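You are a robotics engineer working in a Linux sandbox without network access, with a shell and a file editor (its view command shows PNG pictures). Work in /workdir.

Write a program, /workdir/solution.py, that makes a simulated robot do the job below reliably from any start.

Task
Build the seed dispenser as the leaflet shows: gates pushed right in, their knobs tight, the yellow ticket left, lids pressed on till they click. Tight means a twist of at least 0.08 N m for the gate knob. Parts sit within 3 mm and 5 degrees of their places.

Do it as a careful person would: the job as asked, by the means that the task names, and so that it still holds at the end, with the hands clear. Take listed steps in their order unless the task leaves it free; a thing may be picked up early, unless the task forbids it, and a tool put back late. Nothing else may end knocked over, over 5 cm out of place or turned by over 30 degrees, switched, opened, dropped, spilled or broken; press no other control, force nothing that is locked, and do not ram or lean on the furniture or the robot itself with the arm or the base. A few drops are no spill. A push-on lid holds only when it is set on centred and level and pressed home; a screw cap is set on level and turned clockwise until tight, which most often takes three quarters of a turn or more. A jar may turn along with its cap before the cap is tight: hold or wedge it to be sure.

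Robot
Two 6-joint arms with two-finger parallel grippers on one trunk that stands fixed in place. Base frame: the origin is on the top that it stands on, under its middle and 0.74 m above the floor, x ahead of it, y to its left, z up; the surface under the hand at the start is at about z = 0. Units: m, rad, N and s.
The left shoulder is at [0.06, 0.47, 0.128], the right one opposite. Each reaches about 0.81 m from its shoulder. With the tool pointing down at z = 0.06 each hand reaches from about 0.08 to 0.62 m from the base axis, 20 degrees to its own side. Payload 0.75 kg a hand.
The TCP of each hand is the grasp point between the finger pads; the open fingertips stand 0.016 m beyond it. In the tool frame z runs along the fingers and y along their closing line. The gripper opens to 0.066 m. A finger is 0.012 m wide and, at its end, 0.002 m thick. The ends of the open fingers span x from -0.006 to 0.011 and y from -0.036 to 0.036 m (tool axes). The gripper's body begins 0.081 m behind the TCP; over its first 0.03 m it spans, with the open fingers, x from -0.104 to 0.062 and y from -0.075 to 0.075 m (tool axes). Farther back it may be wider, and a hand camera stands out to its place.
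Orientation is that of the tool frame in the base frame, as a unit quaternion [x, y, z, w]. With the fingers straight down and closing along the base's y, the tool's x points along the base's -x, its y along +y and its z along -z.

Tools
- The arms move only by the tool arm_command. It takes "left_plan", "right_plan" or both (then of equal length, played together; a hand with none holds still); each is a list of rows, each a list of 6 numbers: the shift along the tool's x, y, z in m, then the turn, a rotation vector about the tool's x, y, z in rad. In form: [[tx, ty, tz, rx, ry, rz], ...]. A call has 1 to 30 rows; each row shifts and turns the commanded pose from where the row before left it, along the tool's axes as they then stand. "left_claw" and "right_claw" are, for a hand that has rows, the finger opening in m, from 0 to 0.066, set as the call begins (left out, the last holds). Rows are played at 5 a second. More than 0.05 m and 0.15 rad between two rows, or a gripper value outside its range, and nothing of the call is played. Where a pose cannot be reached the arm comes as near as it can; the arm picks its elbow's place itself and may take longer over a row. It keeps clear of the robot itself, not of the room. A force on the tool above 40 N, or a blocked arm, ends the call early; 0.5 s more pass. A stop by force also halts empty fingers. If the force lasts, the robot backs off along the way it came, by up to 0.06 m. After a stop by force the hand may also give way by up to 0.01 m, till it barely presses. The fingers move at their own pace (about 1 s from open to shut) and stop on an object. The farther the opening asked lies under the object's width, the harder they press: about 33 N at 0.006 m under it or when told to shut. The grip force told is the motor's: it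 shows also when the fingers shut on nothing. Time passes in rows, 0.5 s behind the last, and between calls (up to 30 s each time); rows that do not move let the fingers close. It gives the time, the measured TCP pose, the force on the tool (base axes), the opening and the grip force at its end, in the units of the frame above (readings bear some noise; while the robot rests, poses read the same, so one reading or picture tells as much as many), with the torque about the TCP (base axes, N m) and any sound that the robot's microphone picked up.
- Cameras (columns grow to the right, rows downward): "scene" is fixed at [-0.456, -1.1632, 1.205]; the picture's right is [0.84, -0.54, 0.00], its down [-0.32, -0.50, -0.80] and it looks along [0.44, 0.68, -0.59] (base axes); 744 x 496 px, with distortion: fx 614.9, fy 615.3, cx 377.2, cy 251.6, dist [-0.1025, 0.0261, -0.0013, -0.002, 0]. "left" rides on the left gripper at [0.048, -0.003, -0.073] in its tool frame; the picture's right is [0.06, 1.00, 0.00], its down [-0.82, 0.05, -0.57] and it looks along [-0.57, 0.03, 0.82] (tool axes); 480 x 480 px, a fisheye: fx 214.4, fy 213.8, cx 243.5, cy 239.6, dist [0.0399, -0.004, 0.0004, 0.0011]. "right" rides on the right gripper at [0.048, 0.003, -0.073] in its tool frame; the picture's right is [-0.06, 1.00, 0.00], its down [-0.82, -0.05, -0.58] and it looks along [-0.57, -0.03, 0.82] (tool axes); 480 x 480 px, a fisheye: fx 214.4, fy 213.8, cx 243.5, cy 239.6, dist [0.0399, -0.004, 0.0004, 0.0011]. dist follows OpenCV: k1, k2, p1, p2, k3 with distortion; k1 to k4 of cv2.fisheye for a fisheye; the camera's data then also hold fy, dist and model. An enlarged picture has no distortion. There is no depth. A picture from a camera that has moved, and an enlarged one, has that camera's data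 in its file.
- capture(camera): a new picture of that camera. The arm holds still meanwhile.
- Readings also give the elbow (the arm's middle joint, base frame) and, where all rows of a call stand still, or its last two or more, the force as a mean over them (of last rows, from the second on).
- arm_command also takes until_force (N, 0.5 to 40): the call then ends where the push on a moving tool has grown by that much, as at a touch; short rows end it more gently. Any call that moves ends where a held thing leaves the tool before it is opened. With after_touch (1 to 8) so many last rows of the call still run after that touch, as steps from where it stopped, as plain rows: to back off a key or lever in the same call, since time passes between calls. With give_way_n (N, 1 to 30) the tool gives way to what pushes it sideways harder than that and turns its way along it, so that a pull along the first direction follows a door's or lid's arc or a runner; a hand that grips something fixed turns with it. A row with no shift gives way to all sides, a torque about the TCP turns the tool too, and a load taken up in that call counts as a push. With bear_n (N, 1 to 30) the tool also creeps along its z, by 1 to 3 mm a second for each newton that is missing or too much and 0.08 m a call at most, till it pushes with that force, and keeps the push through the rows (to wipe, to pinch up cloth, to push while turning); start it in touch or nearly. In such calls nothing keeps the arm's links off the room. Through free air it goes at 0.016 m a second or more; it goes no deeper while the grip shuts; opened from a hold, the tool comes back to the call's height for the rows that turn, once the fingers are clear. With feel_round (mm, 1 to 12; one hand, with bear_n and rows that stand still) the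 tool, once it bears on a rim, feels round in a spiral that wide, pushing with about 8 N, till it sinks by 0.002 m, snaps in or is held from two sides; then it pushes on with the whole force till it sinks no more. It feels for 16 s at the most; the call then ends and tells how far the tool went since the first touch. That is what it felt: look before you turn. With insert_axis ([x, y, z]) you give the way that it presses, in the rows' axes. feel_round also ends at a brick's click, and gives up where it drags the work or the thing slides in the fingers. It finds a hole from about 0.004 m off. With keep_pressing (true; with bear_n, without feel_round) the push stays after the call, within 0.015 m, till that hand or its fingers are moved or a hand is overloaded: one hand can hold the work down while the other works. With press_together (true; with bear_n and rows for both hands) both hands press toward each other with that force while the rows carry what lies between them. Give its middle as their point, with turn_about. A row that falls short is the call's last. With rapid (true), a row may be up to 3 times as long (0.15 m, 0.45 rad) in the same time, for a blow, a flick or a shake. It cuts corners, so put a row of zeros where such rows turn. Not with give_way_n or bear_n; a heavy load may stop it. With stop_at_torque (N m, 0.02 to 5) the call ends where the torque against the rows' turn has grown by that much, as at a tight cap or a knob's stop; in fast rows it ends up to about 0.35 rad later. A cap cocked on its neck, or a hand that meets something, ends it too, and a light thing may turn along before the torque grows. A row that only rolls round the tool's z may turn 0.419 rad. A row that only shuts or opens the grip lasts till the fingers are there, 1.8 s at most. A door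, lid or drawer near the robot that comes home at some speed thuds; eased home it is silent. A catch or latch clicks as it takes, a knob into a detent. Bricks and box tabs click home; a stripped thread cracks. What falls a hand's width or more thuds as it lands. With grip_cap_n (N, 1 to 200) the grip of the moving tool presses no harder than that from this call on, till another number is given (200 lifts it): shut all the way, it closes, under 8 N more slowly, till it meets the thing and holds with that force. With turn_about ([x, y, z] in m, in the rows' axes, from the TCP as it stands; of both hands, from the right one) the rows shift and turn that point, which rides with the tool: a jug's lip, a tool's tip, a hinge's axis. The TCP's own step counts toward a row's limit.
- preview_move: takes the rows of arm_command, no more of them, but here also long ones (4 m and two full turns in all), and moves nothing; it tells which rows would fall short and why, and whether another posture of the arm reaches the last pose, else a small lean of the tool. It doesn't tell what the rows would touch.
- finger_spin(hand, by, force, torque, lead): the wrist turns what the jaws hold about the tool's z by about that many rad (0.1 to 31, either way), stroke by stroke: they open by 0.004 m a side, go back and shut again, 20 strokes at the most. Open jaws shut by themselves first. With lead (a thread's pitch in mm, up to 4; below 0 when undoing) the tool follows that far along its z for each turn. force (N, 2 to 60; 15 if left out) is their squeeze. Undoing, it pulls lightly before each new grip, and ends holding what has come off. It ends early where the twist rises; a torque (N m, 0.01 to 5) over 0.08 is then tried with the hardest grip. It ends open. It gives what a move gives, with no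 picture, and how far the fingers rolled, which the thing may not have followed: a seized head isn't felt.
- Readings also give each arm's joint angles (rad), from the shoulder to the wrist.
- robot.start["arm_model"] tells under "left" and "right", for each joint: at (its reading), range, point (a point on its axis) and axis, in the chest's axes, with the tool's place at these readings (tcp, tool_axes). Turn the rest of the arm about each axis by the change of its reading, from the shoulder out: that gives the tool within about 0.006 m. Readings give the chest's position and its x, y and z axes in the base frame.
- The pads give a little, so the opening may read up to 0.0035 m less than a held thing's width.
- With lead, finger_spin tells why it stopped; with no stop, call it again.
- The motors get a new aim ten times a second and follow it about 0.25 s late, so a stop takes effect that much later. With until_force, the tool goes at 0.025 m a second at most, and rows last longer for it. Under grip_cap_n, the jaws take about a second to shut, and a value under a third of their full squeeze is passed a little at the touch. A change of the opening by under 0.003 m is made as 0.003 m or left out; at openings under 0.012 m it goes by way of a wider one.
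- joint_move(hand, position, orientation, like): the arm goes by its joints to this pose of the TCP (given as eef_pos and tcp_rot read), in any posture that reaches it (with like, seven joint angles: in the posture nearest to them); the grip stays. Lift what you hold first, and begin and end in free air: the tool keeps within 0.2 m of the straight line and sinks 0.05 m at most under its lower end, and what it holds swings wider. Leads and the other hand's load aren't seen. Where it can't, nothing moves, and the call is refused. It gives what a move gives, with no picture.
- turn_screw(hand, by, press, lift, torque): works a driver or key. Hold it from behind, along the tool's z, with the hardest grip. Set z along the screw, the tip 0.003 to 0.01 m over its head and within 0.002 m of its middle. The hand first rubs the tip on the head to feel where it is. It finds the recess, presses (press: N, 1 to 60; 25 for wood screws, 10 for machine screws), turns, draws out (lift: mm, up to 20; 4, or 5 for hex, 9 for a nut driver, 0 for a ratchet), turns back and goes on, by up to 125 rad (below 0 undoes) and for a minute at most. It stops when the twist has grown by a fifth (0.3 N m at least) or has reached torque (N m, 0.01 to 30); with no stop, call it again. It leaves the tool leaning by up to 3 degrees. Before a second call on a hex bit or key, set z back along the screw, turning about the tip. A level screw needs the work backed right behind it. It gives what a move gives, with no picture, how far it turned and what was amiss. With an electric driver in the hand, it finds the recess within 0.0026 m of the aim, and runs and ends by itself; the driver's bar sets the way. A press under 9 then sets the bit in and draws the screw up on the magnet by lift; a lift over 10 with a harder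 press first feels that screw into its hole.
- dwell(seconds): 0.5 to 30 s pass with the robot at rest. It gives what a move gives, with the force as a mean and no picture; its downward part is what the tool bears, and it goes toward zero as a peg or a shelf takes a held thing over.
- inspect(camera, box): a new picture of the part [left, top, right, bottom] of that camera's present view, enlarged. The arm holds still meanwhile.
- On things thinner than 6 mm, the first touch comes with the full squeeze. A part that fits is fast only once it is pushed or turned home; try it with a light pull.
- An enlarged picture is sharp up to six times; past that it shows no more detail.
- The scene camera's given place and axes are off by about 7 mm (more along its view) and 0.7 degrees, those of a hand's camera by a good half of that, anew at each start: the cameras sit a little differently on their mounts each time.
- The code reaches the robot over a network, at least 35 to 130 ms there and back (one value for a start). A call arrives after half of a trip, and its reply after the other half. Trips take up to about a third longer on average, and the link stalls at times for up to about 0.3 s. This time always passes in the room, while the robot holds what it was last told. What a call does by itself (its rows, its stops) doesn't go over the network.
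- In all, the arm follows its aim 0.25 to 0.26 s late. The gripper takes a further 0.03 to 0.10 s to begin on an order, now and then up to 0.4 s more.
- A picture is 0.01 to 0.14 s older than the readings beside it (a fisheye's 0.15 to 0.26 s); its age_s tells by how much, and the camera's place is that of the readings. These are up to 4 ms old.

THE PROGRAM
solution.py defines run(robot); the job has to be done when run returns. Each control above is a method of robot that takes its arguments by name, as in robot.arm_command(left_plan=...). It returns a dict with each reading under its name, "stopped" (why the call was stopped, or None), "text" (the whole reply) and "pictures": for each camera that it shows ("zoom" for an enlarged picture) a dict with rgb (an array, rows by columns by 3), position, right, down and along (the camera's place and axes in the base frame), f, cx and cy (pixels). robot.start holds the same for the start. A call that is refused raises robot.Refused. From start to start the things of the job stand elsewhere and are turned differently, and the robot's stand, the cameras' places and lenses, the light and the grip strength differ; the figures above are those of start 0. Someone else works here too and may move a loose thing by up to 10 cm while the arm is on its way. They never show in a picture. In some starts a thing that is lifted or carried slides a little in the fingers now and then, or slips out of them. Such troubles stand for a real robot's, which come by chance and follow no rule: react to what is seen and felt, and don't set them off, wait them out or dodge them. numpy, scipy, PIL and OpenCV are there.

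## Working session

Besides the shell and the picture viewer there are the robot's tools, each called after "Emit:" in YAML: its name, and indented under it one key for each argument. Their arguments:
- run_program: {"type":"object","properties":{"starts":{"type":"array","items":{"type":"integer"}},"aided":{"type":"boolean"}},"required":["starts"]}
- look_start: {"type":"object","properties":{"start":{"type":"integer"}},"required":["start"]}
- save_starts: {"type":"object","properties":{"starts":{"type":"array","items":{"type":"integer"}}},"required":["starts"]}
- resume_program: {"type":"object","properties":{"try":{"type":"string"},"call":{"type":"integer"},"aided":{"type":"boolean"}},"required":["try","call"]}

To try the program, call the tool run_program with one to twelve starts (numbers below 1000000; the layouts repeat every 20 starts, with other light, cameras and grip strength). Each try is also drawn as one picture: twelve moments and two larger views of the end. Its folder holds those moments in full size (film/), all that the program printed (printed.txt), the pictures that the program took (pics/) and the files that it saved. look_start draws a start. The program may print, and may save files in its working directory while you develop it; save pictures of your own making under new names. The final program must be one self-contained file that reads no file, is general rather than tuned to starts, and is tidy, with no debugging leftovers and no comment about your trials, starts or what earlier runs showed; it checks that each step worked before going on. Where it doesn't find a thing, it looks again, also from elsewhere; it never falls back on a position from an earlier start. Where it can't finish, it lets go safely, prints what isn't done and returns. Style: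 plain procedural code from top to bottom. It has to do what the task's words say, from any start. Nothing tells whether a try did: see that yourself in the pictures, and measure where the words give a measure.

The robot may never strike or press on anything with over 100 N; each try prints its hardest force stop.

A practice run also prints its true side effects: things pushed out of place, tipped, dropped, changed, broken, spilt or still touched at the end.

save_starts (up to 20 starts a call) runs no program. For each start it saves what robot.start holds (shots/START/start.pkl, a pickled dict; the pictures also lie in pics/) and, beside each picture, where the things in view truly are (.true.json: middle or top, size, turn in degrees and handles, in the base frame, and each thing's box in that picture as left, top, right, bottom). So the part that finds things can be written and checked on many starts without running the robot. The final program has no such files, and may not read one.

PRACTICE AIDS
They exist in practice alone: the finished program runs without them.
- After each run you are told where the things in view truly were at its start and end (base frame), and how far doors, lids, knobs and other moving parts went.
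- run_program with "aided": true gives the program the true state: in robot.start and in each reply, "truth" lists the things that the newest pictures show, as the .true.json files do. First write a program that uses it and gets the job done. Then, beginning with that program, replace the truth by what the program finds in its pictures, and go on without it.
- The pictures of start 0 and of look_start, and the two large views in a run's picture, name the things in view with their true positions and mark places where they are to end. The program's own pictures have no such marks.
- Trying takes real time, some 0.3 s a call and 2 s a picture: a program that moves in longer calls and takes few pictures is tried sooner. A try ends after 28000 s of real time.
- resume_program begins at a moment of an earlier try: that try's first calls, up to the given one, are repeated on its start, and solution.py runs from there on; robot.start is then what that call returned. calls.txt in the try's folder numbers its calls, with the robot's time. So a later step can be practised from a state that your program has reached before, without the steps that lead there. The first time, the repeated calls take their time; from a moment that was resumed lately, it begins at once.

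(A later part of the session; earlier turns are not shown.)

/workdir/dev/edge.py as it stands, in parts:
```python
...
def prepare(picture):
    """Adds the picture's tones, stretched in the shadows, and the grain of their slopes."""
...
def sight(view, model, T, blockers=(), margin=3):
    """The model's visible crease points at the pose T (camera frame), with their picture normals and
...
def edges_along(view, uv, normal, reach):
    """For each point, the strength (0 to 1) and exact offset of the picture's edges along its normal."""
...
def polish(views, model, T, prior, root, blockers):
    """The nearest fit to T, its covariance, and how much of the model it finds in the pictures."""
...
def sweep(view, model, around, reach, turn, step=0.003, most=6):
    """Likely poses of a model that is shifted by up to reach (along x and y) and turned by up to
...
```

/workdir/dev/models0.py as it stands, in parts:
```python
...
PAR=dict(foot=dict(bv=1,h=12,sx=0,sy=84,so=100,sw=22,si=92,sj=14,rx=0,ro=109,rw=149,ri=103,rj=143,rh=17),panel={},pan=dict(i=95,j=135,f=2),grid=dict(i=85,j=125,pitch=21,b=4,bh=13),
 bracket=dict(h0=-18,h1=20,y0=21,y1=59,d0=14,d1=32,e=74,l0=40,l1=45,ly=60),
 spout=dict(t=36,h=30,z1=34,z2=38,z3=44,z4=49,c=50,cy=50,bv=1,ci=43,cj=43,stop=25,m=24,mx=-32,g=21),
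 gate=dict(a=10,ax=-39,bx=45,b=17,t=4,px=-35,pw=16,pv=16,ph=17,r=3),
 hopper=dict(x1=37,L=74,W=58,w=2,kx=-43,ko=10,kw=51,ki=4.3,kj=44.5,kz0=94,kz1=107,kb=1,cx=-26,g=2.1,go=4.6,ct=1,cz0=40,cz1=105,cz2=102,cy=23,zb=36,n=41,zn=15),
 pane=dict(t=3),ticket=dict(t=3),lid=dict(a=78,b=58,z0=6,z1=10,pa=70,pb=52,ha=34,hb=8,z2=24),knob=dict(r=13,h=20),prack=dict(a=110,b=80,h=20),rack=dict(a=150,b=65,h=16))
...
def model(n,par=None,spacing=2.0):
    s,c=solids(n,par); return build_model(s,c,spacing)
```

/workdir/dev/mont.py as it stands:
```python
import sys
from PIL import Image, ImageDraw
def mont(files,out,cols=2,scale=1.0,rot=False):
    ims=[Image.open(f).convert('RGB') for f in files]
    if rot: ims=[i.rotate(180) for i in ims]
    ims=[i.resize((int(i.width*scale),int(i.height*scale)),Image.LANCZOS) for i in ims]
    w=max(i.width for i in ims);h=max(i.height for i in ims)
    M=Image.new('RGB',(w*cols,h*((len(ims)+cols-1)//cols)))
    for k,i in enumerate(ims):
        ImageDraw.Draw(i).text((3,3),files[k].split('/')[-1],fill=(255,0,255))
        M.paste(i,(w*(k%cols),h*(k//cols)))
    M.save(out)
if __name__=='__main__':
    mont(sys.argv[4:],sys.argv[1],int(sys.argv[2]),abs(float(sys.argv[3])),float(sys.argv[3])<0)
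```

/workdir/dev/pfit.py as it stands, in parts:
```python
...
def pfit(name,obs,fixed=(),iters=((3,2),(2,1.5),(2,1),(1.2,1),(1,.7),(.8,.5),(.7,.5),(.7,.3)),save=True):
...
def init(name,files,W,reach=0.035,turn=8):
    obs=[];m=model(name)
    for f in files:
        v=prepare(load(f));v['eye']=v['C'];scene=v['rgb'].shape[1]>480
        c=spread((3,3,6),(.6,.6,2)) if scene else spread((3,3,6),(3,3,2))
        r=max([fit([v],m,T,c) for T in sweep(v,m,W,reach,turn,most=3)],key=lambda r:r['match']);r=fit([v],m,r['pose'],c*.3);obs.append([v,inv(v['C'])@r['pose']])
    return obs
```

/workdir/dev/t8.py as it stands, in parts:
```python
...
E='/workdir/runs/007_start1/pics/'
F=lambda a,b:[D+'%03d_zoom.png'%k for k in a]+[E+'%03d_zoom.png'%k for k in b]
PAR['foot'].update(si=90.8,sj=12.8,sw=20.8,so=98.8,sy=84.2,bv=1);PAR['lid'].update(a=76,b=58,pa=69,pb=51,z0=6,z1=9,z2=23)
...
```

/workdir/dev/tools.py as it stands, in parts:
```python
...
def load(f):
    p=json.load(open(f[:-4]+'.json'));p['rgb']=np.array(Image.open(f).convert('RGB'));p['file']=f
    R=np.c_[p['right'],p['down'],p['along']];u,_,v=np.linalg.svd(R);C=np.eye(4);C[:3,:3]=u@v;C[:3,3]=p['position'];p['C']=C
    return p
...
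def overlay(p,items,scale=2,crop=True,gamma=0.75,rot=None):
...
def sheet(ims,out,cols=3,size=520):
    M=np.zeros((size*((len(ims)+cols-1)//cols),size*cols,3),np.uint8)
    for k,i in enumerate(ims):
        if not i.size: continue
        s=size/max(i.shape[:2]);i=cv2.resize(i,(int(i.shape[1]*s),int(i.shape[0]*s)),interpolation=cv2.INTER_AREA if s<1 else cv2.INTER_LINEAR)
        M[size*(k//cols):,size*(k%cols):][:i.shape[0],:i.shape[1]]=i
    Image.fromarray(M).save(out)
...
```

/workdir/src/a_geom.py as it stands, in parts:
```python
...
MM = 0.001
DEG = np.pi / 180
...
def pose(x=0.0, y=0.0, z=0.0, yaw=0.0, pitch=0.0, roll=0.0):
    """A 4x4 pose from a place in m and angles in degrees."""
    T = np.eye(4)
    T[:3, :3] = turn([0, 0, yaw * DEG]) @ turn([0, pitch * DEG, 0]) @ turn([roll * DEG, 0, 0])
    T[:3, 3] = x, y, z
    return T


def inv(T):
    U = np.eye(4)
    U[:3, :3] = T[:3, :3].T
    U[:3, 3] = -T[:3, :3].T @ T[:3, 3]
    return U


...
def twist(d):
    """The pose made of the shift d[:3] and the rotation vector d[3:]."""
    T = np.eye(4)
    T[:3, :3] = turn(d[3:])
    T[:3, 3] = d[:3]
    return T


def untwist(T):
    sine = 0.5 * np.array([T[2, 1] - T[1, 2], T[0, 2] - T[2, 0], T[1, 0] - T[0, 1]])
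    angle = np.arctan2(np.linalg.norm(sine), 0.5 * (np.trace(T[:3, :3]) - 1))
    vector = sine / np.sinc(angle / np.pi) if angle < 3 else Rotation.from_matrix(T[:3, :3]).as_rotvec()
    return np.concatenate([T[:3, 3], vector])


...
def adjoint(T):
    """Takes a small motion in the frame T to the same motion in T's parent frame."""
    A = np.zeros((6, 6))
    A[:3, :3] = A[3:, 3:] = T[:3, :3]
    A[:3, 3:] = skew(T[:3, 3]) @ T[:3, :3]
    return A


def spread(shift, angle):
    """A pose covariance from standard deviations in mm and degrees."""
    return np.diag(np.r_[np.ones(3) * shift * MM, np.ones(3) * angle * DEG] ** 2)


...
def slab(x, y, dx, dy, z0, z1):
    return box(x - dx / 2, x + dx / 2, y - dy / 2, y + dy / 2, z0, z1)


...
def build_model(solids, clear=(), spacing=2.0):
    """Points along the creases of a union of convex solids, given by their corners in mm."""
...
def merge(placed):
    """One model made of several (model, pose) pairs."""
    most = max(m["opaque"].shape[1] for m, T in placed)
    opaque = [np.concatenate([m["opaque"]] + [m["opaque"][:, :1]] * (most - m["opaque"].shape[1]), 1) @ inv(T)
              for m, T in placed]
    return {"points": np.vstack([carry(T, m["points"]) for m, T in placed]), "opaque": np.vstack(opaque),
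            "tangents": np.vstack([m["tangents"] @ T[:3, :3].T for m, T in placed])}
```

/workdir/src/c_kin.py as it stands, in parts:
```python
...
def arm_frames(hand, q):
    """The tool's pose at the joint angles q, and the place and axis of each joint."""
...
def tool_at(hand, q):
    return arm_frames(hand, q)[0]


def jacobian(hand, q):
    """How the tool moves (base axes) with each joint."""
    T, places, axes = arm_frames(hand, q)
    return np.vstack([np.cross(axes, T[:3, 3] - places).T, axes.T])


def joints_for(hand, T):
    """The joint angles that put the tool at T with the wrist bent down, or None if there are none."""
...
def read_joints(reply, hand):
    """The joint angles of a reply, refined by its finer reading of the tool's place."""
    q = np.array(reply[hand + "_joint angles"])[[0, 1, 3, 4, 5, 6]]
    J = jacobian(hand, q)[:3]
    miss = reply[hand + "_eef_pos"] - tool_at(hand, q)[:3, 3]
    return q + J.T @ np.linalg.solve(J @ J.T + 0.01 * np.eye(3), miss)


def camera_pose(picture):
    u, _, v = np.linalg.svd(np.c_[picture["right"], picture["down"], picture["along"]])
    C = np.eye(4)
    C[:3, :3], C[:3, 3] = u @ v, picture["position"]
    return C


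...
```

View /tmp/a.png

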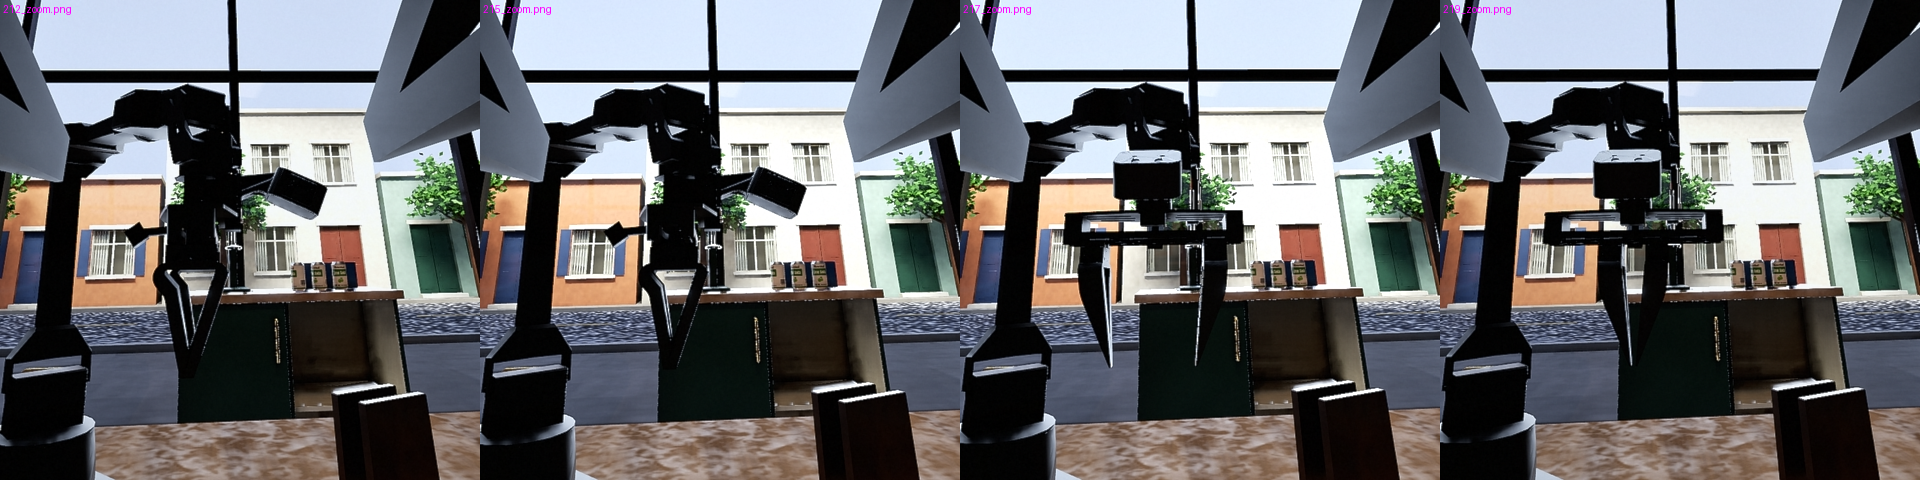

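```bash
cd /workdir/dev; cp ../src/a_geom.py geom.py; cat > u2.py <<'E'
from pfit import *; from t1 import tp
exec(open('/workdir/src/c_kin.py').read())
log=[l for l in pickle.load(open('/workdir/runs/008_start1/log.pkl','rb')) if 'p' in l and l['tag']!='ext']
PAR['foot'].update(bv=1,h=12,sx=0,sy=84,so=98.8,sw=20.8,si=90.8,sj=12.8,rx=0,ro=107,rw=148,ri=102,rj=142,rh=17)
parts=[('foot',tp(.421,.105,-88)),('bracket',tp(.247,.308,-114)),('pan',tp(.415,.282,0)),('grid',tp(.6,.226,-109)),('gate',tp(.268,.064,-90)),('gate',tp(.273,.138,-105)),('spout',tp(.361,-.05,-80,0,.005)),('spout',tp(.367,-.147,-98,0,.005)),('lid',pose(.211,-.129,0,2)),('lid',pose(.222,-.014,0,-8))]
Ms={n:model(n,spacing=3) for n,_ in parts};P=[T for _,T in parts];P0=list(P)
W=merge([(Ms[n],T) for n,T in parts[:8]]);O=pose(.36,.1,0);Wc=merge([(W,inv(O))])
for l in log:
    v=prepare(l['p']);v['C']=v['eye']=camera_pose(l['p']);l['v']=v
    A=adjoint(inv(O)@v['C']);c=A@spread(3,1.5)@A.T
    r=max([fit([v],Wc,T,c*.4) for T in sweep(v,Wc,O,.04,3,step=.005,most=2)],key=lambda r:r['match']);r=fit([v],Wc,r['pose'],c*.1)
    l['Ct']=O@inv(r['pose'])@v['C'];l['m']=r['match']
for it in range(4):
    for k,(n,_) in enumerate(parts):
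        vs=[dict(l['v'],eye=l['Ct']) for l in log if l['tag']=='rand' and l['m']>.35]
        r=fit(vs,Ms[n],P[k],spread((2,2,.01),(.01,.01,2)) if it<1 else spread((.5,.5,.01),(.01,.01,.5)));P[k]=r['pose']
    W=merge([(Ms[n],T) for (n,_),T in zip(parts,P)]);Wc=merge([(W,inv(O))])
    for l in log:
        v=dict(l['v'],eye=l['Ct']);r=polish([v],Wc,O,O,np.linalg.cholesky(spread(5,2)),());l['Ct']=O@inv(r['pose'])@l['Ct'];l['m']=r['match']
for l in log: l['C']=l['v']['C'];del l['v'],l['p']
pickle.dump(log,open('cal2.pkl','wb'))
E
time python u2.py; cat > u3.py <<'E'
from tools import *
import pickle
from scipy.optimize import least_squares
exec(open('/workdir/src/c_kin.py').read())
np.set_printoptions(precision=2)
L=[l for l in pickle.load(open('cal2.pkl','rb')) if l['m']>.35];h='left'
E=np.mean([untwist(inv(pose(.048,-.003,-.073))@inv(tool_at(h,read_joints(l['r'],h)))@l['C']) for l in L],0);E0=pose(.048,-.003,-.073)@twist(E);print(E0.round(5))
for l in L:
    l['q']=joints_for(h,l['C']@inv(E0));l['e']=l['cmd']-l['q']
def grav(q):
    T,pl,ax=arm_frames(h,q);t=np.zeros(6)
    for m,at,n in((.8,(pl[1]+pl[2])/2,2),(.7,(pl[2]+pl[3])/2,3),(.9,pl[3]+.07*T[:3,2],6)):
        t[:n]+=(np.cross(at-pl[:n],[0,0,-9.8*m])*ax[:n]).sum(1)
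    return t
def res(x,full=False):
    R=[]
    for l in L:
        q=l['q']+x[:6]*DEG+x[12:18]*grav(l['q'])*DEG
        T=tool_at(h,q);Tt=l['Ct']@inv(E0@twist(x[6:12]*.01));d=np.r_[Tt[:3,3]-T[:3,3],T[:3,:3]@untwist(inv(T)@Tt)[3:]]
        if full: print('%.2f'%l['m'],l['tag'].ljust(5),'e',l['e']/DEG,'dq',np.linalg.solve(jacobian(h,q),d)/DEG,'dx',d[:3]*1000,d[3:]/DEG)
        R.append(d*[1e3,1e3,1e3,250,250,250])
    return np.r_[np.ravel(R),x*.1]
s=least_squares(res,np.zeros(18),loss='soft_l1');print(s.x.reshape(3,6));res(s.x,1)
E
python u3.py
```

```text
[[ 0.06 -0.82 -0.57  0.05]
 [ 1.    0.05  0.03 -0.  ]
 [-0.   -0.57  0.82 -0.07]
 [ 0.    0.    0.    1.  ]]
[[ 0.11 -0.45 -0.17  0.93 -0.33 -1.71]
 [ 0.33 -0.76 -0.29 -0.16 -0.62  0.73]
 [ 0.    0.03 -0.02 -0.23  1.28  0.  ]]
0.55 home  e [ 0.01  0.42  0.23  0.03 -0.36  0.27] dq [ 0.08 -0.19  0.55 -0.13 -0.56  0.12] dx [-0.48  0.01 -1.13] [-0.1  -0.21 -0.09]
0.55 j0+1  e [ 0.19 -0.98  0.16  0.09 -0.02  0.12] dq [ 0.1  -0.18  0.55 -0.17 -0.59  0.15] dx [-0.45 -0.09 -1.19] [-0.1  -0.25 -0.09]
0.55 j0-1  e [-0.13 -0.97  0.13  0.07  0.    0.12] dq [ 0.08 -0.19  0.53 -0.14 -0.53  0.14] dx [-0.53  0.08 -1.06] [-0.09 -0.21 -0.07]
0.55 j1+1  e [-0.07 -0.95 -0.03  0.13  0.03  0.05] dq [ 0.1  -0.07  0.35 -0.12 -0.44  0.12] dx [-0.31 -0.41 -1.12] [-0.08 -0.18 -0.08]
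0.55 j1-1  e [-0.08  0.44 -0.02  0.1  -0.15 -0.01] dq [ 0.06 -0.18  0.49 -0.09 -0.52  0.1 ] dx [-0.38 -0.03 -0.93] [-0.13 -0.19 -0.08]
0.56 j2+1  e [-0.08  0.19 -0.41  0.11 -0.28 -0.01] dq [ 0.06 -0.22  0.59 -0.09 -0.55  0.09] dx [-0.61  0.19 -1.19] [-0.11 -0.17 -0.09]
0.55 j2-1  e [-0.1   0.22  0.4   0.03 -0.13 -0.03] dq [ 0.06 -0.19  0.51 -0.12 -0.54  0.1 ] dx [-0.33  0.03 -0.93] [-0.12 -0.21 -0.09]
0.54 j3+1  e [-0.04  0.2   0.19  0.16 -0.05  0.03] dq [ 0.11 -0.22  0.57 -0.13 -0.56  0.13] dx [-0.7  -0.06 -0.98] [-0.12 -0.22 -0.11]
0.55 j3-1  e [-0.04  0.21  0.06  0.37 -0.07  0.04] dq [ 0.06 -0.16  0.49 -0.15 -0.55  0.11] dx [-0.21 -0.03 -1.1 ] [-0.1  -0.23 -0.09]
0.52 j4+1  e [-0.    0.2  -0.03  0.1  -0.13 -0.06] dq [ 0.35  0.63 -1.08 -0.23  1.08  0.09] dx [-0.76 -2.23  0.4 ] [ 0.61  0.2  -0.08]
0.55 j4-1  e [-0.02  0.14  0.02  0.16 -0.04  0.08] dq [ 0.06 -0.22  0.57 -0.11 -0.56  0.11] dx [-0.48  0.13 -0.98] [-0.13 -0.21 -0.08]
0.56 j5+1  e [-0.01  0.14  0.01  0.07 -0.04  0.04] dq [ 0.07 -0.2   0.53 -0.12 -0.54  0.11] dx [-0.47  0.03 -0.99] [-0.12 -0.21 -0.08]
0.55 j5-1  e [-0.02  0.17 -0.05  0.14  0.03  0.41] dq [ 0.07 -0.16  0.5  -0.13 -0.55  0.11] dx [-0.3  -0.09 -1.08] [-0.12 -0.22 -0.09]
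0.67 home  e [-0.28 -1.03 -0.47  0.1   0.02 -0.23] dq [-0.12 -0.29  0.41  0.11 -0.23  0.06] dx [ 0.04  1.18 -0.03] [-0.15  0.04  0.03]
0.66 j0+1  e [ 0.02 -0.85 -0.12  0.18 -0.04  0.04] dq [-0.1  -0.26  0.37  0.11 -0.2   0.06] dx [-0.03  1.04 -0.04] [-0.13  0.04  0.03]
0.66 j0-1  e [-0.27 -0.7  -0.4   0.26  0.18 -0.15] dq [-0.09 -0.15  0.18  0.11 -0.1   0.01] dx [0.05 0.65 0.11] [-0.11  0.06  0.02]
0.66 j1+1  e [-0.29 -0.9  -0.4   0.23  0.26 -0.27] dq [-0.13 -0.22  0.3   0.11 -0.18  0.01] dx [0.22 1.04 0.05] [-0.12  0.04  0.02]
0.66 j1-1  e [-0.28  0.49 -0.48  0.27  0.21 -0.  ] dq [-0.12 -0.23  0.32  0.12 -0.19  0.02] dx [0.12 1.   0.01] [-0.13  0.04  0.02]
0.66 j2+1  e [-0.28  0.26 -0.78  0.26  0.03 -0.17] dq [-0.11 -0.32  0.45  0.11 -0.29  0.07] dx [0.01 1.14 0.05] [-0.19  0.01  0.01]
0.67 j2-1  e [-0.21  0.2   0.41  0.1  -0.04  0.01] dq [-0.1  -0.3   0.39  0.1  -0.25  0.05] dx [-0.04  1.03  0.17] [-0.17  0.01 -0.  ]
0.66 j3+1  e [-0.18  0.21  0.07  0.22 -0.05 -0.2 ] dq [-0.07 -0.24  0.34  0.09 -0.21  0.09] dx [-0.13  0.78  0.02] [-0.15  0.02  0.02]
0.66 j3-1  e [-0.2   0.18 -0.13  0.19  0.04 -0.06] dq [-0.1  -0.21  0.27  0.11 -0.16  0.01] dx [0.08 0.87 0.04] [-0.11  0.05  0.01]
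0.66 j4+1  e [-0.2   0.18 -0.17  0.2   0.03 -0.06] dq [-0.1  -0.19  0.24  0.12 -0.15 -0.  ] dx [0.09 0.81 0.05] [-0.11  0.06  0.01]
0.66 j4-1  e [-0.2   0.12 -0.09 -0.03  0.1   0.13] dq [-0.07 -0.33  0.51  0.06 -0.29  0.12] dx [-0.18  1.09 -0.18] [-0.15 -0.    0.02]
0.66 j5+1  e [-0.19  0.16 -0.23  0.05  0.16 -0.32] dq [-0.07 -0.31  0.44  0.08 -0.24  0.11] dx [-0.24  1.08  0.05] [-0.16  0.01  0.03]
0.66 j5-1  e [-0.19  0.22 -0.32  0.14  0.15  0.11] dq [-0.09 -0.19  0.27  0.1  -0.17  0.03] dx [ 0.09  0.74 -0.07] [-0.12  0.04  0.02]
0.53 rand  e [-0.    1.03 -0.6   0.32  0.23 -0.19] dq [-0.16 -0.48  0.89  0.48 -0.67 -0.58] dx [-0.77  1.17 -0.24] [-0.46 -0.1  -0.08]
0.61 rand  e [ 0.   -0.7   0.07 -0.35 -0.02  0.59] dq [ 0.28 -0.91  1.53 -0.46 -1.28  0.48] dx [-2.46  0.76 -0.78] [-0.25 -0.68  0.1 ]
0.54 rand  e [ 0.07 -0.02 -0.29  0.03  0.62  0.15] dq [ 0.08  0.38 -0.91  0.04  0.94  0.31] dx [ 0.03 -0.88  2.6 ] [0.17 0.41 0.13]
0.60 rand  e [-0.33  0.39 -0.45  0.14 -0.2  -0.03] dq [ 0.02  1.41 -2.47 -0.03  1.54 -0.12] dx [ 1.4  -3.65  1.46] [0.44 0.18 0.21]
0.57 rand  e [-0.07  0.15 -0.29 -0.16  0.05  0.13] dq [ 0.36  0.69 -1.04 -0.33  0.83  0.28] dx [ 1.   -1.82  1.71] [0.44 0.24 0.04]
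0.60 rand  e [-0.09  0.72 -1.01  0.   -0.02  0.16] dq [ 0.18  0.47 -0.77 -0.25  0.6   0.08] dx [ 0.43 -1.41  0.27] [ 0.37 -0.   -0.01]
0.59 rand  e [-0.09 -0.99 -0.25  0.18  0.12  0.2 ] dq [-0.04  0.85 -1.33 -0.09  1.04 -0.16] dx [ 1.36 -1.    0.57] [0.5  0.28 0.07]
0.57 rand  e [-0.2   0.79 -1.02  0.35 -0.17 -0.06] dq [-0.1   0.92 -1.51  0.15  0.99 -0.07] dx [ 1.81 -1.62  0.39] [ 0.22  0.36 -0.01]
0.55 rand  e [ 0.01  0.97 -1.54  0.16  0.43  0.11] dq [-0.21 -0.68  1.2   0.26 -0.83 -0.44] dx [-0.05  1.69  0.08] [-0.38 -0.19 -0.01]
0.56 rand  e [-0.14 -0.49 -0.18  0.13  0.27  0.18] dq [ 0.1   1.27 -2.15  0.15  1.59  0.13] dx [ 0.67 -3.01  1.88] [ 0.48  0.54 -0.03]
0.58 rand  e [-0.18  0.46 -0.54  0.4  -0.22 -0.24] dq [ 0.09  0.65 -1.09 -0.06  0.71  0.05] dx [ 0.54 -1.96  0.28] [0.25 0.1  0.  ]
0.57 rand  e [-0.05 -0.42 -0.25 -0.25  0.33  0.18] dq [ 0.21  0.84 -1.22 -0.24  1.15 -0.05] dx [ 1.3  -1.55  1.01] [ 0.66  0.46 -0.06]
0.58 rand  e [-0.11  0.58 -0.89 -0.04  0.33 -0.16] dq [ 0.11  0.97 -1.51 -0.16  1.15 -0.09] dx [ 1.09 -1.87  1.05] [0.54 0.3  0.07]
0.60 rand  e [-0.25  0.43 -0.57  0.11 -0.08 -0.29] dq [ 0.18  0.36 -0.56 -0.28  0.51  0.11] dx [ 0.03 -0.77  0.08] [0.39 0.02 0.03]
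0.52 rand  e [ 0.23 -0.21 -0.63 -0.13  0.2   0.08] dq [-0.03 -0.58  0.93  0.06 -0.57 -0.08] dx [-1.56  0.96 -0.74] [-0.17 -0.15  0.12]
0.66 rand  e [ 0.   -0.76  0.16 -0.05 -0.06 -0.28] dq [-0.32  0.15 -0.86  0.71  1.2  -1.24] dx [0.53 1.42 2.32] [ 0.36  0.68 -0.14]
0.59 rand  e [-0.22 -0.21  0.61  0.61 -0.43  0.04] dq [-0.01  2.36 -4.55 -0.27  2.66 -0.38] dx [ 1.39 -1.24  1.06] [0.46 0.18 0.08]
0.53 rand  e [ 0.   -0.3  -0.58  0.31  0.06  0.07] dq [ 0.02 -0.2   0.34  0.02 -0.23 -0.03] dx [-0.57  0.18 -0.19] [-0.08 -0.06  0.01]
0.56 rand  e [ 0.07  0.81 -1.22  0.21  0.28  0.25] dq [ 0.04  0.22 -0.4  -0.07  0.08  0.01] dx [ 0.37 -0.69  0.04] [-0.02 -0.12 -0.03]
0.56 rand  e [-0.16 -0.56  0.03 -0.17  0.13  0.24] dq [ 0.16  0.28 -0.51 -0.21  0.71  0.15] dx [-0.18 -0.27  0.79] [ 0.43  0.3  -0.05]
real	1m4.729s
user	1m17.311s
sys	0m9.457s
```

```bash
cd /workdir/dev; cat > u4.py <<'E'
exec(open('u3.py').read().split('def res')[0])
L=[l for l in L if l['tag'] in('home','rand')]
print(len(L))
O=pose(.38,.12,0)
def cols(l):
    q=l['q'];T,pl,ax=arm_frames(h,q)
    Jw=np.vstack([np.cross(ax,O[:3,3]-pl).T,ax.T])
    def body(F): return adjoint(inv(O)@F)
    C=T@E0;g=grav(q);B={}
    B['off']=Jw*DEG*2;B['eye']=body(C)*[.005,.005,.005,.01,.01,.01]
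    B['sag']=(Jw*g)[:,1:5]*DEG
    B['sign']=(Jw*np.tanh(g/.1))[:,1:5]*DEG
    B['gain']=Jw*q*DEG;B['quad']=Jw*q*q*DEG*.5
    B['sin']=np.c_[Jw*np.sin(q),Jw*np.cos(q)]*DEG;B['sin2']=np.c_[Jw*np.sin(2*q),Jw*np.cos(2*q)]*DEG*.5
    B['base']=body(pose(*pl[0]))*[.003,.003,.003,.01,.01,.01]
    B['len']=np.array([np.r_[pl[2]-pl[1],0,0,0],np.r_[pl[3]-pl[2],0,0,0]]).T*.01
    d=C[:3,2]*((O[:3,3]-C[:3,3])@C[:3,2]);B['foc']=np.r_[d,0,0,0][:,None]*.01
    B['e']=Jw*l['e']
    y=untwist(inv(O)@l['Ct']@inv(C)@O)
    return B,y
D=[cols(l) for l in L];Wt=np.array([1e3,1e3,1e3,300,300,300])/.4
for keys in ('','sag','sag sign','sag gain','sag sin','sag sin2','sag base','sag len','sag foc','sag e','sag base len','sag base gain','sag base len foc','sag base len foc sin'):
    ks=['off','eye']+keys.split()
    A=np.array([np.hstack([B[k] for k in ks])*Wt[:,None] for B,y in D]);Y=np.array([y*Wt for B,y in D]);R=[]
    def sol(A,Y): a=A.reshape(-1,A.shape[2]);return np.linalg.solve(a.T@a+np.eye(a.shape[1]),a.T@Y.ravel())
    for i in range(len(D)):
        m=np.arange(len(D))!=i;R.append((Y[i]-A[i]@sol(A[m],Y[m]))/Wt)
    R=np.array(R);x=sol(A,Y);print(keys.ljust(22),'loo',np.sqrt((R**2).mean(0))*[1e3,1e3,1e3,57,57,57],x[12:].round(1))
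E
python u4.py
```

```text
[[ 0.06 -0.82 -0.57  0.05]
 [ 1.    0.05  0.03 -0.  ]
 [-0.   -0.57  0.82 -0.07]
 [ 0.    0.    0.    1.  ]]
22
                       loo [0.68 0.98 1.03 0.24 0.27 0.12] []
sag                    loo [0.62 1.09 1.08 0.23 0.26 0.12] [-0.   0.1 -0.2 -0.9]
sag sign               loo [0.66 1.13 1.06 0.22 0.27 0.11] [-0.   0.   0.3 -0.8  0.  -0.1 -0.2 -0. ]
sag gain               loo [0.41 0.97 1.14 0.24 0.27 0.11] [ 0.  -0.1  0.3 -0.1  0.2  0.3  0.4  0.4  0.5  0.1]
sag sin                loo [0.52 1.15 1.14 0.25 0.29 0.1 ] [-0.   0.2  0.3 -0.3  0.6  0.5  0.1  0.5 -0.8  0.1  0.4 -0.1 -0.4 -0.5 -0.6  0. ]
sag sin2               loo [0.57 1.18 1.11 0.25 0.29 0.1 ] [ 0.   0.2  0.4 -0.4  0.4  0.4 -0.4  0.6 -0.7  0.1 -0.2 -0.1 -0.3 -0.2  0.3  0. ]
sag base               loo [0.38 0.75 1.01 0.25 0.25 0.08] [-0.   0.2 -0.4 -1.5 -1.9 -0.1 -0.2 -0.1  0.6  0.1]
sag len                loo [0.56 1.   1.16 0.23 0.25 0.11] [-0.   0.1  0.  -0.9  0.6 -0.6]
sag foc                loo [0.7  1.03 1.11 0.23 0.26 0.12] [-0.  -0.1 -0.2 -0.7 -0.5]
sag e                  loo [0.63 1.06 1.08 0.24 0.26 0.12] [-0.   0.   0.  -0.8  0.2  0.1  0.1  0.2  0.2  0.1]
sag base len           loo [0.34 0.68 1.11 0.25 0.25 0.09] [-0.   0.2 -0.4 -1.5 -1.7 -0.  -0.7 -0.   0.6  0.   0.5 -0.2]
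sag base gain          loo [0.36 0.85 0.97 0.25 0.27 0.1 ] [-0.   0.2 -0.5 -0.7 -2.   0.2  0.6  0.   0.6  0.  -0.1  0.1  0.2 -0.1  0.4  0.1]
sag base len foc       loo [0.37 0.72 1.15 0.25 0.25 0.09] [-0.   0.1 -0.4 -1.5 -1.6 -0.1 -0.7 -0.   0.6  0.   0.4 -0.3 -0.3]
sag base len foc sin   loo [0.51 1.11 0.95 0.25 0.28 0.1 ] [ 0.   0.4 -0.3 -1.  -1.8 -0.   0.1  0.   0.6  0.2  0.4 -0.5 -0.2  0.6 -0.5 -0.1  0.2 -0.8  0.2  0.6  0.2 -0.1 -1.1 -0.5  0.2]
```

```bash
cd /workdir/dev; cat t10.py | cut -c1-260; python mont.py /tmp/a.png 4 1 ../runs/007_start1/pics/{096,102,107,113}_zoom.png; grep fing ../runs/007_start1/printed.txt
```

```text
from tools import *; from kin import *; import pickle
from scipy.optimize import least_squares
E='/workdir/runs/007_start1/pics/'
st=pickle.load(open('/workdir/shots/1/start.pkl','rb'));M=inv(tcp(st,'right'))@load(E+'000_right.png')['C']
Z=[load(E+f) for f in('096_zoom.png','102_zoom.png','107_zoom.png')];Fi=[load(E+f) for f in('098_right.png','104_right.png','109_right.png')];O=[.066,.045,.025]
def fish(p,X):
    r=np.hypot(X[0],X[1]);t=np.arctan2(r,X[2]);k=p['dist'];return X[:2]/r*t*(1+k[0]*t**2+k[1]*t**4+k[2]*t**6+k[3]*t**8)*[p['f'],p['fy']]+[p['cx'],p['cy']]
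pts={'A':(Z,[(97,151),(145,148),(192,145)],[(409,131),(357,135),(310,138)]),'B':(Z,[(107,191),(153,189),(197,187)],[(401,175),(353,178),(309,181)]),'C':(Z,[(71,221),(125,218),(177,215)],[(441,199),(383,203),(331,206)]),
'knee':(Fi,[(68,249),(108,246),(160,246)],[(410,237),(370,238),(315,241)]),'innerfoot':(Fi,[(139,381),(164,386),(192,387)],[(378,376),(353,381),(324,384)]),'bulge':(Fi,[(39,283),(74,283),(117,288)],[(462,268),(427,270),(378,278)]),
'bulgeout':(Fi,[(12,250),(32,251),(58,252)],[None,(452,228),(425,231)]),'base':(Fi,[(119,424),(145,429),(180,434)],[None,None,None])}
for k,(V,L,R) in pts.items():
    def res(x):
        r=[]
        for v,o,l,rr in zip(V,O,L,R):
            for s,uv in((-1,l),(1,rr)):
                if uv is None: continue
                X=carry(inv(M),np.array([x[0],s*(o/2+x[1])+x[3],x[2]]));r+=list((proj(v,X) if V is Z else fish(v,X))-uv)
        return r+[x[3]*100]
    s=least_squares(res,[.01,0,-.01,0]);print(k,(s.x*1000).round(1),np.abs(s.fun).max().round(1))
PIC fing 0.066
PIC fing 0.045
PIC fing 0.025
PIC fing 0.0
```

View /tmp/a.png

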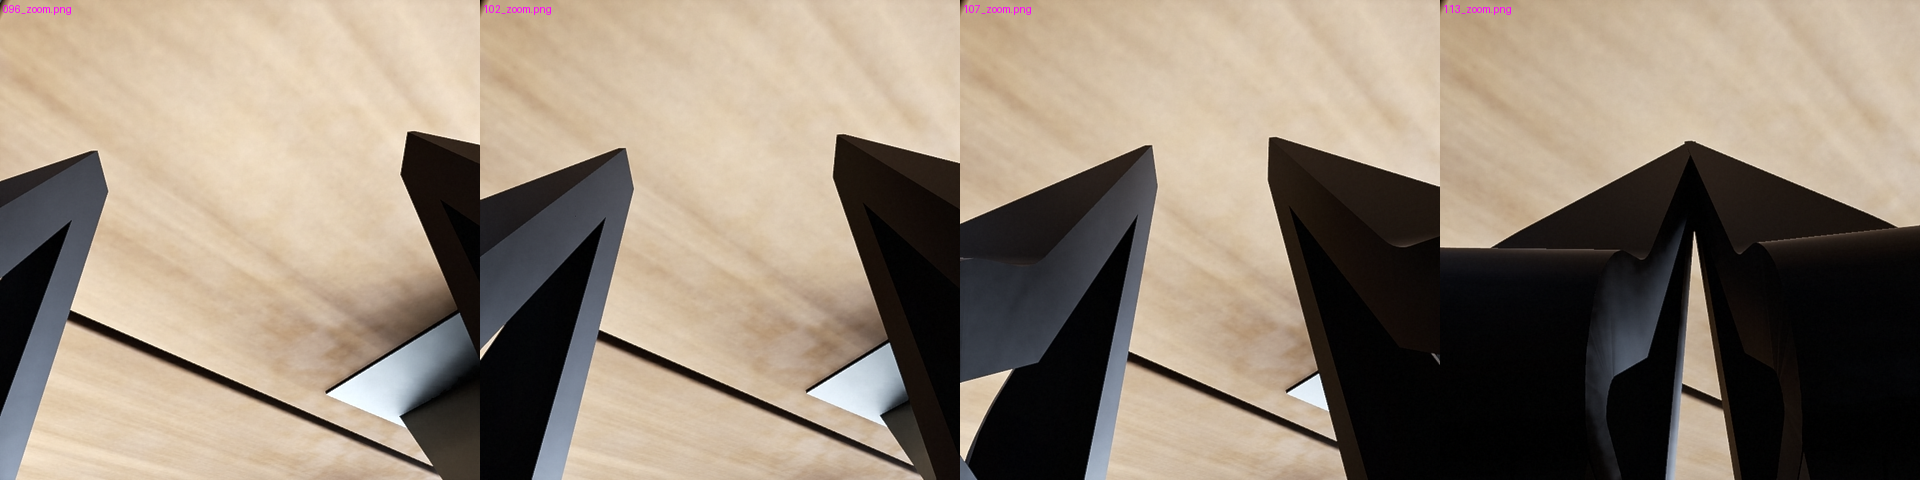

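```bash
cd /workdir/dev; ls ../runs/007_start1/pics/*.png | tr '\n' ' ' | sed 's/..\/runs\/007_start1\/pics\///g'; echo; grep -v "^$" ../runs/005_start1/printed.txt | head -60 | cut -c1-60 | tr '\n' ';'; ls ../runs/005_start1/pics/*.png | tr '\n' ' ' | sed 's/..\/runs\/005_start1\/pics\///g'; python mont.py /tmp/a.png 4 -1 ../runs/007_start1/pics/{084,090}_zoom.png ../runs/005_start1/pics/{010,014}_zoom.png
```

```text
000_left.png 000_right.png 000_scene.png 008_zoom.png 014_zoom.png 020_zoom.png 025_zoom.png 031_zoom.png 037_zoom.png 043_zoom.png 049_zoom.png 055_zoom.png 061_zoom.png 067_zoom.png 072_zoom.png 078_zoom.png 084_zoom.png 090_zoom.png 096_zoom.png 098_right.png 102_zoom.png 104_right.png 107_zoom.png 109_right.png 113_zoom.png 115_right.png 121_zoom.png 125_zoom.png 128_zoom.png 132_zoom.png 
right go [ 0.34 -0.09  0.26] err [ 0.2 -2.1  1.9  0.1 -0.2  ;right go [ 0.25 -0.45  0.26] err [ 1.   0.3  0.6  0.7 -0.3  ;left go [0.37 0.19 0.26] err [-1.2  0.9  0.6  0.   0.1  0. ];left go [0.2  0.6  0.26] err [-4.8 -2.2 -5.  -1.3  0.1  0. ];skip foot 0 0 0.6023578670524691 0.205;left go [0.3238 0.105  0.1805] err [-2.2  3.  -0.9  0.1  0.2;PIC foot -40 0 [1.216, 0.131, 0.0, 1.726, -0.728, 1.127, 1.4;skip foot 0 35 0.7350329747587989 0.17118143228204147;left go [0.451  0.2123 0.1712] err [-1.4  3.2  0.5  0.4 -0.2;PIC foot 0 -35 [0.349, 0.215, 0.0, 1.6, 0.616, 1.168, 0.152];skip foot 25 0 0.6997551866134454 0.17480100832363257;left go [0.2744 0.2958 0.211 ] err [ 1.8 -2.5 -0.6 -0.6 -0.5;PIC bracket 0 0 [0.684, -0.267, 0.0, 1.915, 0.002, 1.485, 0.;left go [0.1582 0.3475 0.1865] err [-2.  -1.5  0.9 -0.6  0.1;PIC bracket -40 0 [1.859, -1.033, 0.0, 2.58, -0.695, 1.496, ;left go [0.2308 0.1978 0.1772] err [-1.3  1.7  0.2 -0.2 -0.8;PIC bracket 0 35 [1.26, 0.148, 0.0, 1.677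, -0.414, 1.775, 0.;left go [0.318  0.3938 0.1772] err [-2.7 -0.7 -0.4 -0.1 -0.2;PIC bracket 0 -35 [-0.094, -0.14, 0.0, 2.026, 0.527, 1.58, -;left go [0.344  0.2648 0.1808] err [-2.   0.1  1.2 -0.5 -0.2;PIC bracket 25 0 [0.586, 0.253, 0.0, 1.452, 0.079, 1.859, 0.;left go [0.445 0.282 0.197] err [-2.5 -0.7 -8.9  0.3  1.7 -0;PIC pan 0 0 [0.456, 0.253, 0.0, 1.37, 0.007, 1.55, 0.447];left go [0.3178 0.282  0.1725] err [-0.3 -0.4  0.4 -0.2  0.4;PIC pan -40 0 [0.97, -0.368, 0.0, 2.288, -0.721, 0.929, 1.34;skip pan 0 35 0.5965814780038945 0.1631814322820415;left go [0.445  0.3893 0.1632] err [-2.3  0.3  0.2 -0.2  0.1;PIC pan 0 -35 [-0.089, 0.131, 0.0, 1.749, 0.625, 1.37, -0.24;skip pan 25 0 0.6177429968278599 0.1668010083236326;skip grid 0 0 0.6780841537970569 0.197;left go [0.5081 0.2577 0.1725] err [-2.1 -0.5  3.9 -0.6  0. ;PIC grid -40 0 [0.483, 0.073, 0.0, 1.815, -0.176, 0.565, 0.2;skip grid 0 35 0.7075930743785476 0.16318143228204146;skip grid 0 -35 0.6722668304585999 0.1631814322820415;skip grid 25 0 0.8130372096406401 0.1668010083236326;left go [0.4876 0.4237 0.217 ] err [-2.8  0.8 -0.3 -0.4 -0.3;PIC panel 0 0 [0.103, 0.23, 0.0, 1.307, 0.007, 1.6, 0.503];left go [0.3883 0.3815 0.1996] err [-0.8 -0.1 -1.4 -0.4  0.4;PIC panel -40 0 [0.581, -0.318, 0.0, 2.155, -0.682, 0.997, 1;skip panel 0 35 0.6026355547947448 0.18860687095337172;left go [0.4524 0.5066 0.1886] err [-4.3 -0.7 -1.2 -0.3  0.2;PIC panel 0 -35 [-0.391, 0.07, 0.0, 1.745, 0.63, 1.368, -0.1;skip panel 25 0 0.6140964893552672 0.18961177471253307;left go [0.3   0.1   0.167] err [-2.4  2.2  0.2  0.  -0.3 -0;PIC gate 0 0 [1.0, 0.274, 0.0, 1.408, -0.005, 1.454, 0.997];left go [0.1921 0.1    0.1496] err [-1.3 -1.5 -1.1  0.2 -0.3;PIC gate -40 0 [1.566, 0.122, 0.0, 1.852, -0.745, 1.264, 1.8;skip gate 0 35 0.6468270440541144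 0.13860687095337176;left go [0.3    0.1901 0.1386] err [-0.6  1.1  1.   0.3 -1. ;PIC gate 0 -35 [0.609, -0.136, 0.0, 2.154, 0.658, 0.855, 0.2;left go [0.3635 0.1    0.1396] err [-1.   0.4  0.8 -0.1 -0.3;PIC gate 25 0 [0.763, 0.674, 0.0, 0.908, 0.309, 1.866, 0.805;left go [0.25 0.45 0.26] err [-0.8  0.   0.6 -0.6 -0.3 -0.1];skip spout 0 0 0.5984843875128298 0.18900000000000003;right go [ 0.2842 -0.0635  0.1716] err [-1.2 -6.1  1.  -0.3 ;PIC spout -40 0 [1.321, 0.157, 0.0, 1.714, -0.728, 1.08, 1.4;right go [ 0.4062 -0.1335  0.1606] err [-0.8 -2.5  0.3 -0.2 ;PIC spout 0 35 [0.546, 0.265, 0.0, 1.564, 0.621, 1.143, 0.16;skip spout 0 -35 0.720114598396491 0.16060687095337173;skip spout 25 0 0.6902300331466931 0.16161177471253307;000_left.png 000_right.png 000_scene.png 006_zoom.png 007_zoom.png 008_zoom.png 009_zoom.png 010_zoom.png 011_zoom.png 012_zoom.png 013_zoom.png 014_zoom.png 015_zoom.png 016_zoom.png 018_zoom.png 021_zoom.png 023_zoom.png 025_zoom.png 028_zoom.png 030_zoom.png 032_zoom.png 035_zoom.png 037_zoom.png 039_zoom.png 042_zoom.png 044_zoom.png 046_zoom.png 049_zoom.png 051_zoom.png 053_zoom.png 056_zoom.png 058_zoom.png 062_zoom.png 064_zoom.png 066_zoom.png 069_zoom.png 071_zoom.png 073_zoom.png 076_zoom.png 078_zoom.png 080_zoom.png 083_zoom.png 085_zoom.png 087_zoom.png 089_zoom.png 092_zoom.png 094_zoom.png 096_zoom.png 
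```

View /tmp/a.png

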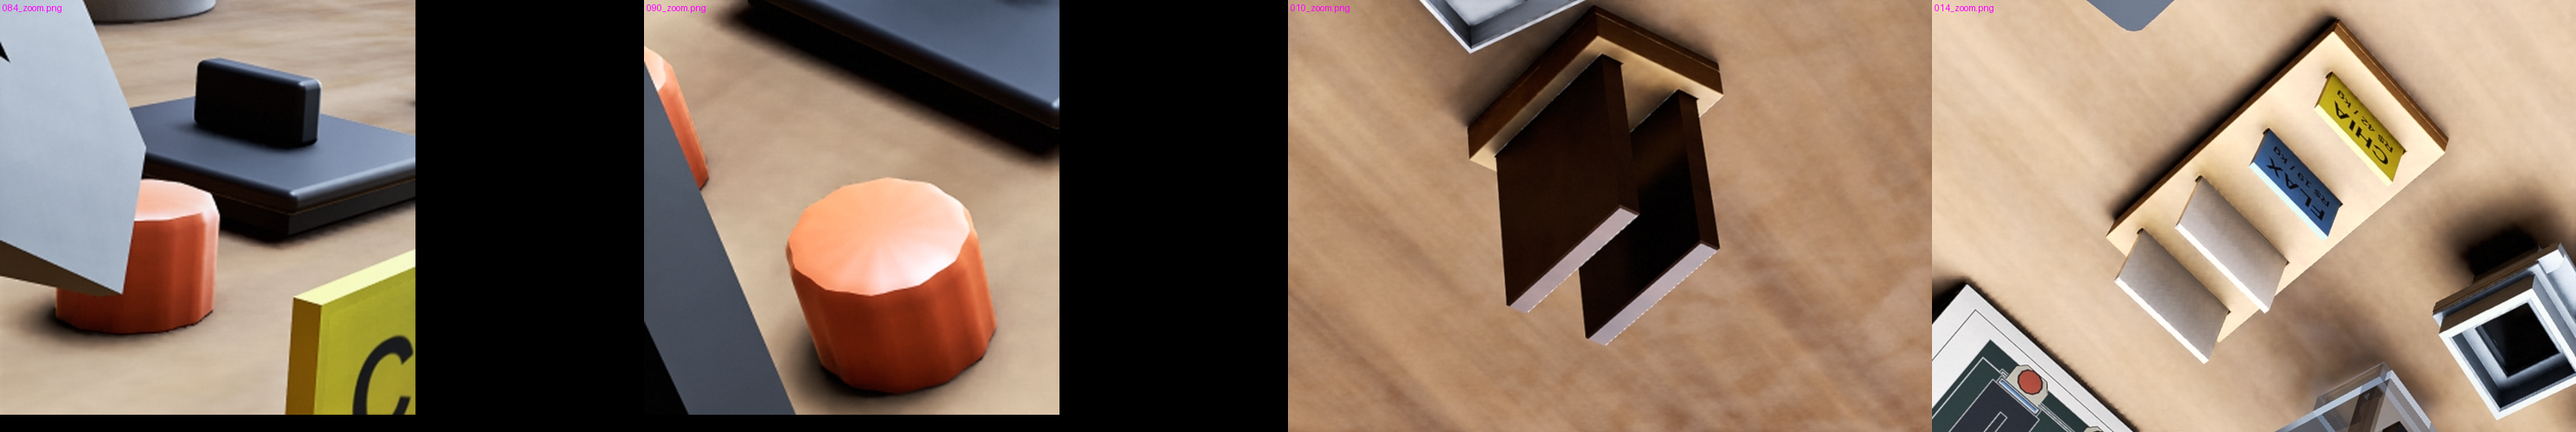

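```bash
cd /workdir/dev; sed -n 10,33p pfit.py | cut -c1-240; cat >> models0.py <<'E'
def prack(p): return [slab(0,0,p.a,p.b,0,p.h),slab(0,24,90,p.t,6,118),slab(0,-24,90,p.t,6,118)],[]
def finger(p,s,o):
    def sec(z,xa,xb,ya,yb): return [(x,s*(o/2+y),z) for x in(xa,xb) for y in(ya,yb)]
    return sec(16,p.x0,p.x1,0,p.t)+sec(-36,p.X0,p.X1,p.Y0,p.Y1)
def fingers(p,o): return [finger(p,1,o),finger(p,-1,o)],[]
def f66(p): return fingers(p,66)
def f45(p): return fingers(p,45)
def f25(p): return fingers(p,25)
PAR['prack']=dict(a=104,b=76,h=24,t=12)
E
cat > u5.py <<'E'
from pfit import *; from t1 import *
exec(open('/workdir/src/c_kin.py').read())
from scipy.optimize import least_squares
E='/workdir/runs/007_start1/pics/'
fs=[D+'%03d_zoom.png'%k for k in(10,46,49,51)]
obs=init('prack',fs,W['prack'],reach=.025,turn=4);obs=pfit('prack',obs,save=False);ims=[overlay(v,[(model('prack',PAR['prack'],1),T)],2) for v,T in obs]
# fingers
st=pickle.load(open('/workdir/shots/1/start.pkl','rb'));M=inv(tool_at('right',read_joints(st,'right')))@load(E+'000_right.png')['C']
Z=[prepare(load(E+f)) for f in('096_zoom.png','102_zoom.png','107_zoom.png')]
par=dict(x0=-1.2,x1=9.2,t=1,X0=-21,X1=25,Y0=7,Y1=20);keys=list(par);T=inv(M)@pose(0,.0022,0)
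for width in (8,6,4,3,2,1.5,1,1):
    A=[];b=[];Wt=[]
    for v,o in zip(Z,(66,45,25)):
        m=build_model(fingers(NS(**par),o)[0],spacing=1);src=m['source']
        def pts(pp): ev=[np.array(x,float)*MM for x in fingers(NS(**pp),o)[0]];return np.array([ev[k][i]*(1-t)+ev[k][j]*t for k,i,j,t in src])
        s=sight(v,m,T);ok=m['points'][s['index'],2]>-.03;s={k:x[ok] for k,x in s.items()}
        stn,off=edges_along(v,s['uv'],s['normal'],20);sc=stn*np.exp(-.5*(off/width)**2);k=sc.argmax(1);r=np.arange(len(k))
        Jp=np.array([((pts({**par,q:par[q]+.01})-pts(par))[s['index']]*s['J'][:,:3]).sum(1)*100 for q in keys]).T
        A.append(np.c_[Jp,s['J'][:,[1,3,5]]*[.001,.01,.01]]);b.append(off[r,k]);Wt.append(sc[r,k])
    A=np.vstack(A);b=np.concatenate(b);Wt=np.concatenate(Wt);x=np.linalg.solve(A.T@(A*Wt[:,None])+np.eye(A.shape[1])*5,A.T@(b*Wt))
    for q,d in zip(keys,x): par[q]+=d
    T=T@twist(np.r_[0,x[-3]*.001,0,x[-2]*.01,0,x[-1]*.01]);print(Wt.mean().round(2),{k:round(v,2) for k,v in par.items()},untwist(M@T)*[1e3,1e3,1e3,57,57,57])
ims+=[overlay(v,[(build_model(fingers(NS(**par),o)[0],spacing=.5),T)],1,crop=False) for v,o in zip(Z[::2],(66,25))]
sheet(ims,'/tmp/a.png',3,480)
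E
python u5.py
```

```text
        dP=np.array([(pts({**par,k:par[k]+.01})-m['points'])/.01 for k in keys]).reshape(len(keys),len(src),3)
        n=len(keys)+6*len(obs);H=np.zeros((n,n));g=np.zeros(n);ms=[]
        for o,(v,T) in enumerate(obs):
            s=sight(v,m,T)
            st,of=edges_along(v,s['uv'],s['normal'],9);val=st*np.exp(-.5*(of/width)**2);b=val.argmax(1);r=of[np.arange(len(b)),b];w=val.max(1)*s['weight']/width**2*min(1,100/len(b))
            J=np.zeros((len(b),n));J[:,:len(keys)]=np.einsum('knd,nd->nk',dP[:,s['index']],s['J'][:,:3]);J[:,len(keys)+6*o:][:,:6]=s['J']
            H+=J.T@(J*w[:,None]);g+=J.T@(w*r);ms.append((st*np.exp(-.5*of**2)).max(1).mean())
        H+=np.diag(np.r_[np.ones(len(keys))/damp**2,np.tile([1/.005**2]*3+[1/.02**2]*3,len(obs))])
        d=np.linalg.solve(H,g);sd=np.sqrt(np.diag(np.linalg.inv(H)))
        for i,k in enumerate(keys): par[k]+=d[i]
        for o in range(len(obs)): obs[o][1]=obs[o][1]@twist(d[len(keys)+6*o:][:6])
    print(name,' '.join('%s=%.1f%s'%(k,par[k],'?' if sd[i]>.2 else '') for i,k in enumerate(keys)),np.round(ms,2))
    PAR[name]=par
    if save:
        allp=json.load(open('/workdir/dev/par.json')) if os.path.exists('/workdir/dev/par.json') else {}
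        allp[name]=par;json.dump(allp,open('/workdir/dev/par.json','w'))
    return obs
def init(name,files,W,reach=0.035,turn=8):
    obs=[];m=model(name)
    for f in files:
        v=prepare(load(f));v['eye']=v['C'];scene=v['rgb'].shape[1]>480
        c=spread((3,3,6),(.6,.6,2)) if scene else spread((3,3,6),(3,3,2))
        r=max([fit([v],m,T,c) for T in sweep(v,m,W,reach,turn,most=3)],key=lambda r:r['match']);r=fit([v],m,r['pose'],c*.3);obs.append([v,inv(v['C'])@r['pose']])
    return obsTraceback (most recent call last):
  File "/workdir/dev/u5.py", line 6, in <module>
    obs=init('prack',fs,W['prack'],reach=.025,turn=4);obs=pfit('prack',obs,save=False);ims=[overlay(v,[(model('prack',PAR['prack'],1),T)],2) for v,T in obs]
  File "/workdir/dev/pfit.py", line 32, in init
    r=max([fit([v],m,T,c) for T in sweep(v,m,W,reach,turn,most=3)],key=lambda r:r['match']);r=fit([v],m,r['pose'],c*.3);obs.append([v,inv(v['C'])@r['pose']])
ValueError: max() iterable argument is empty
```

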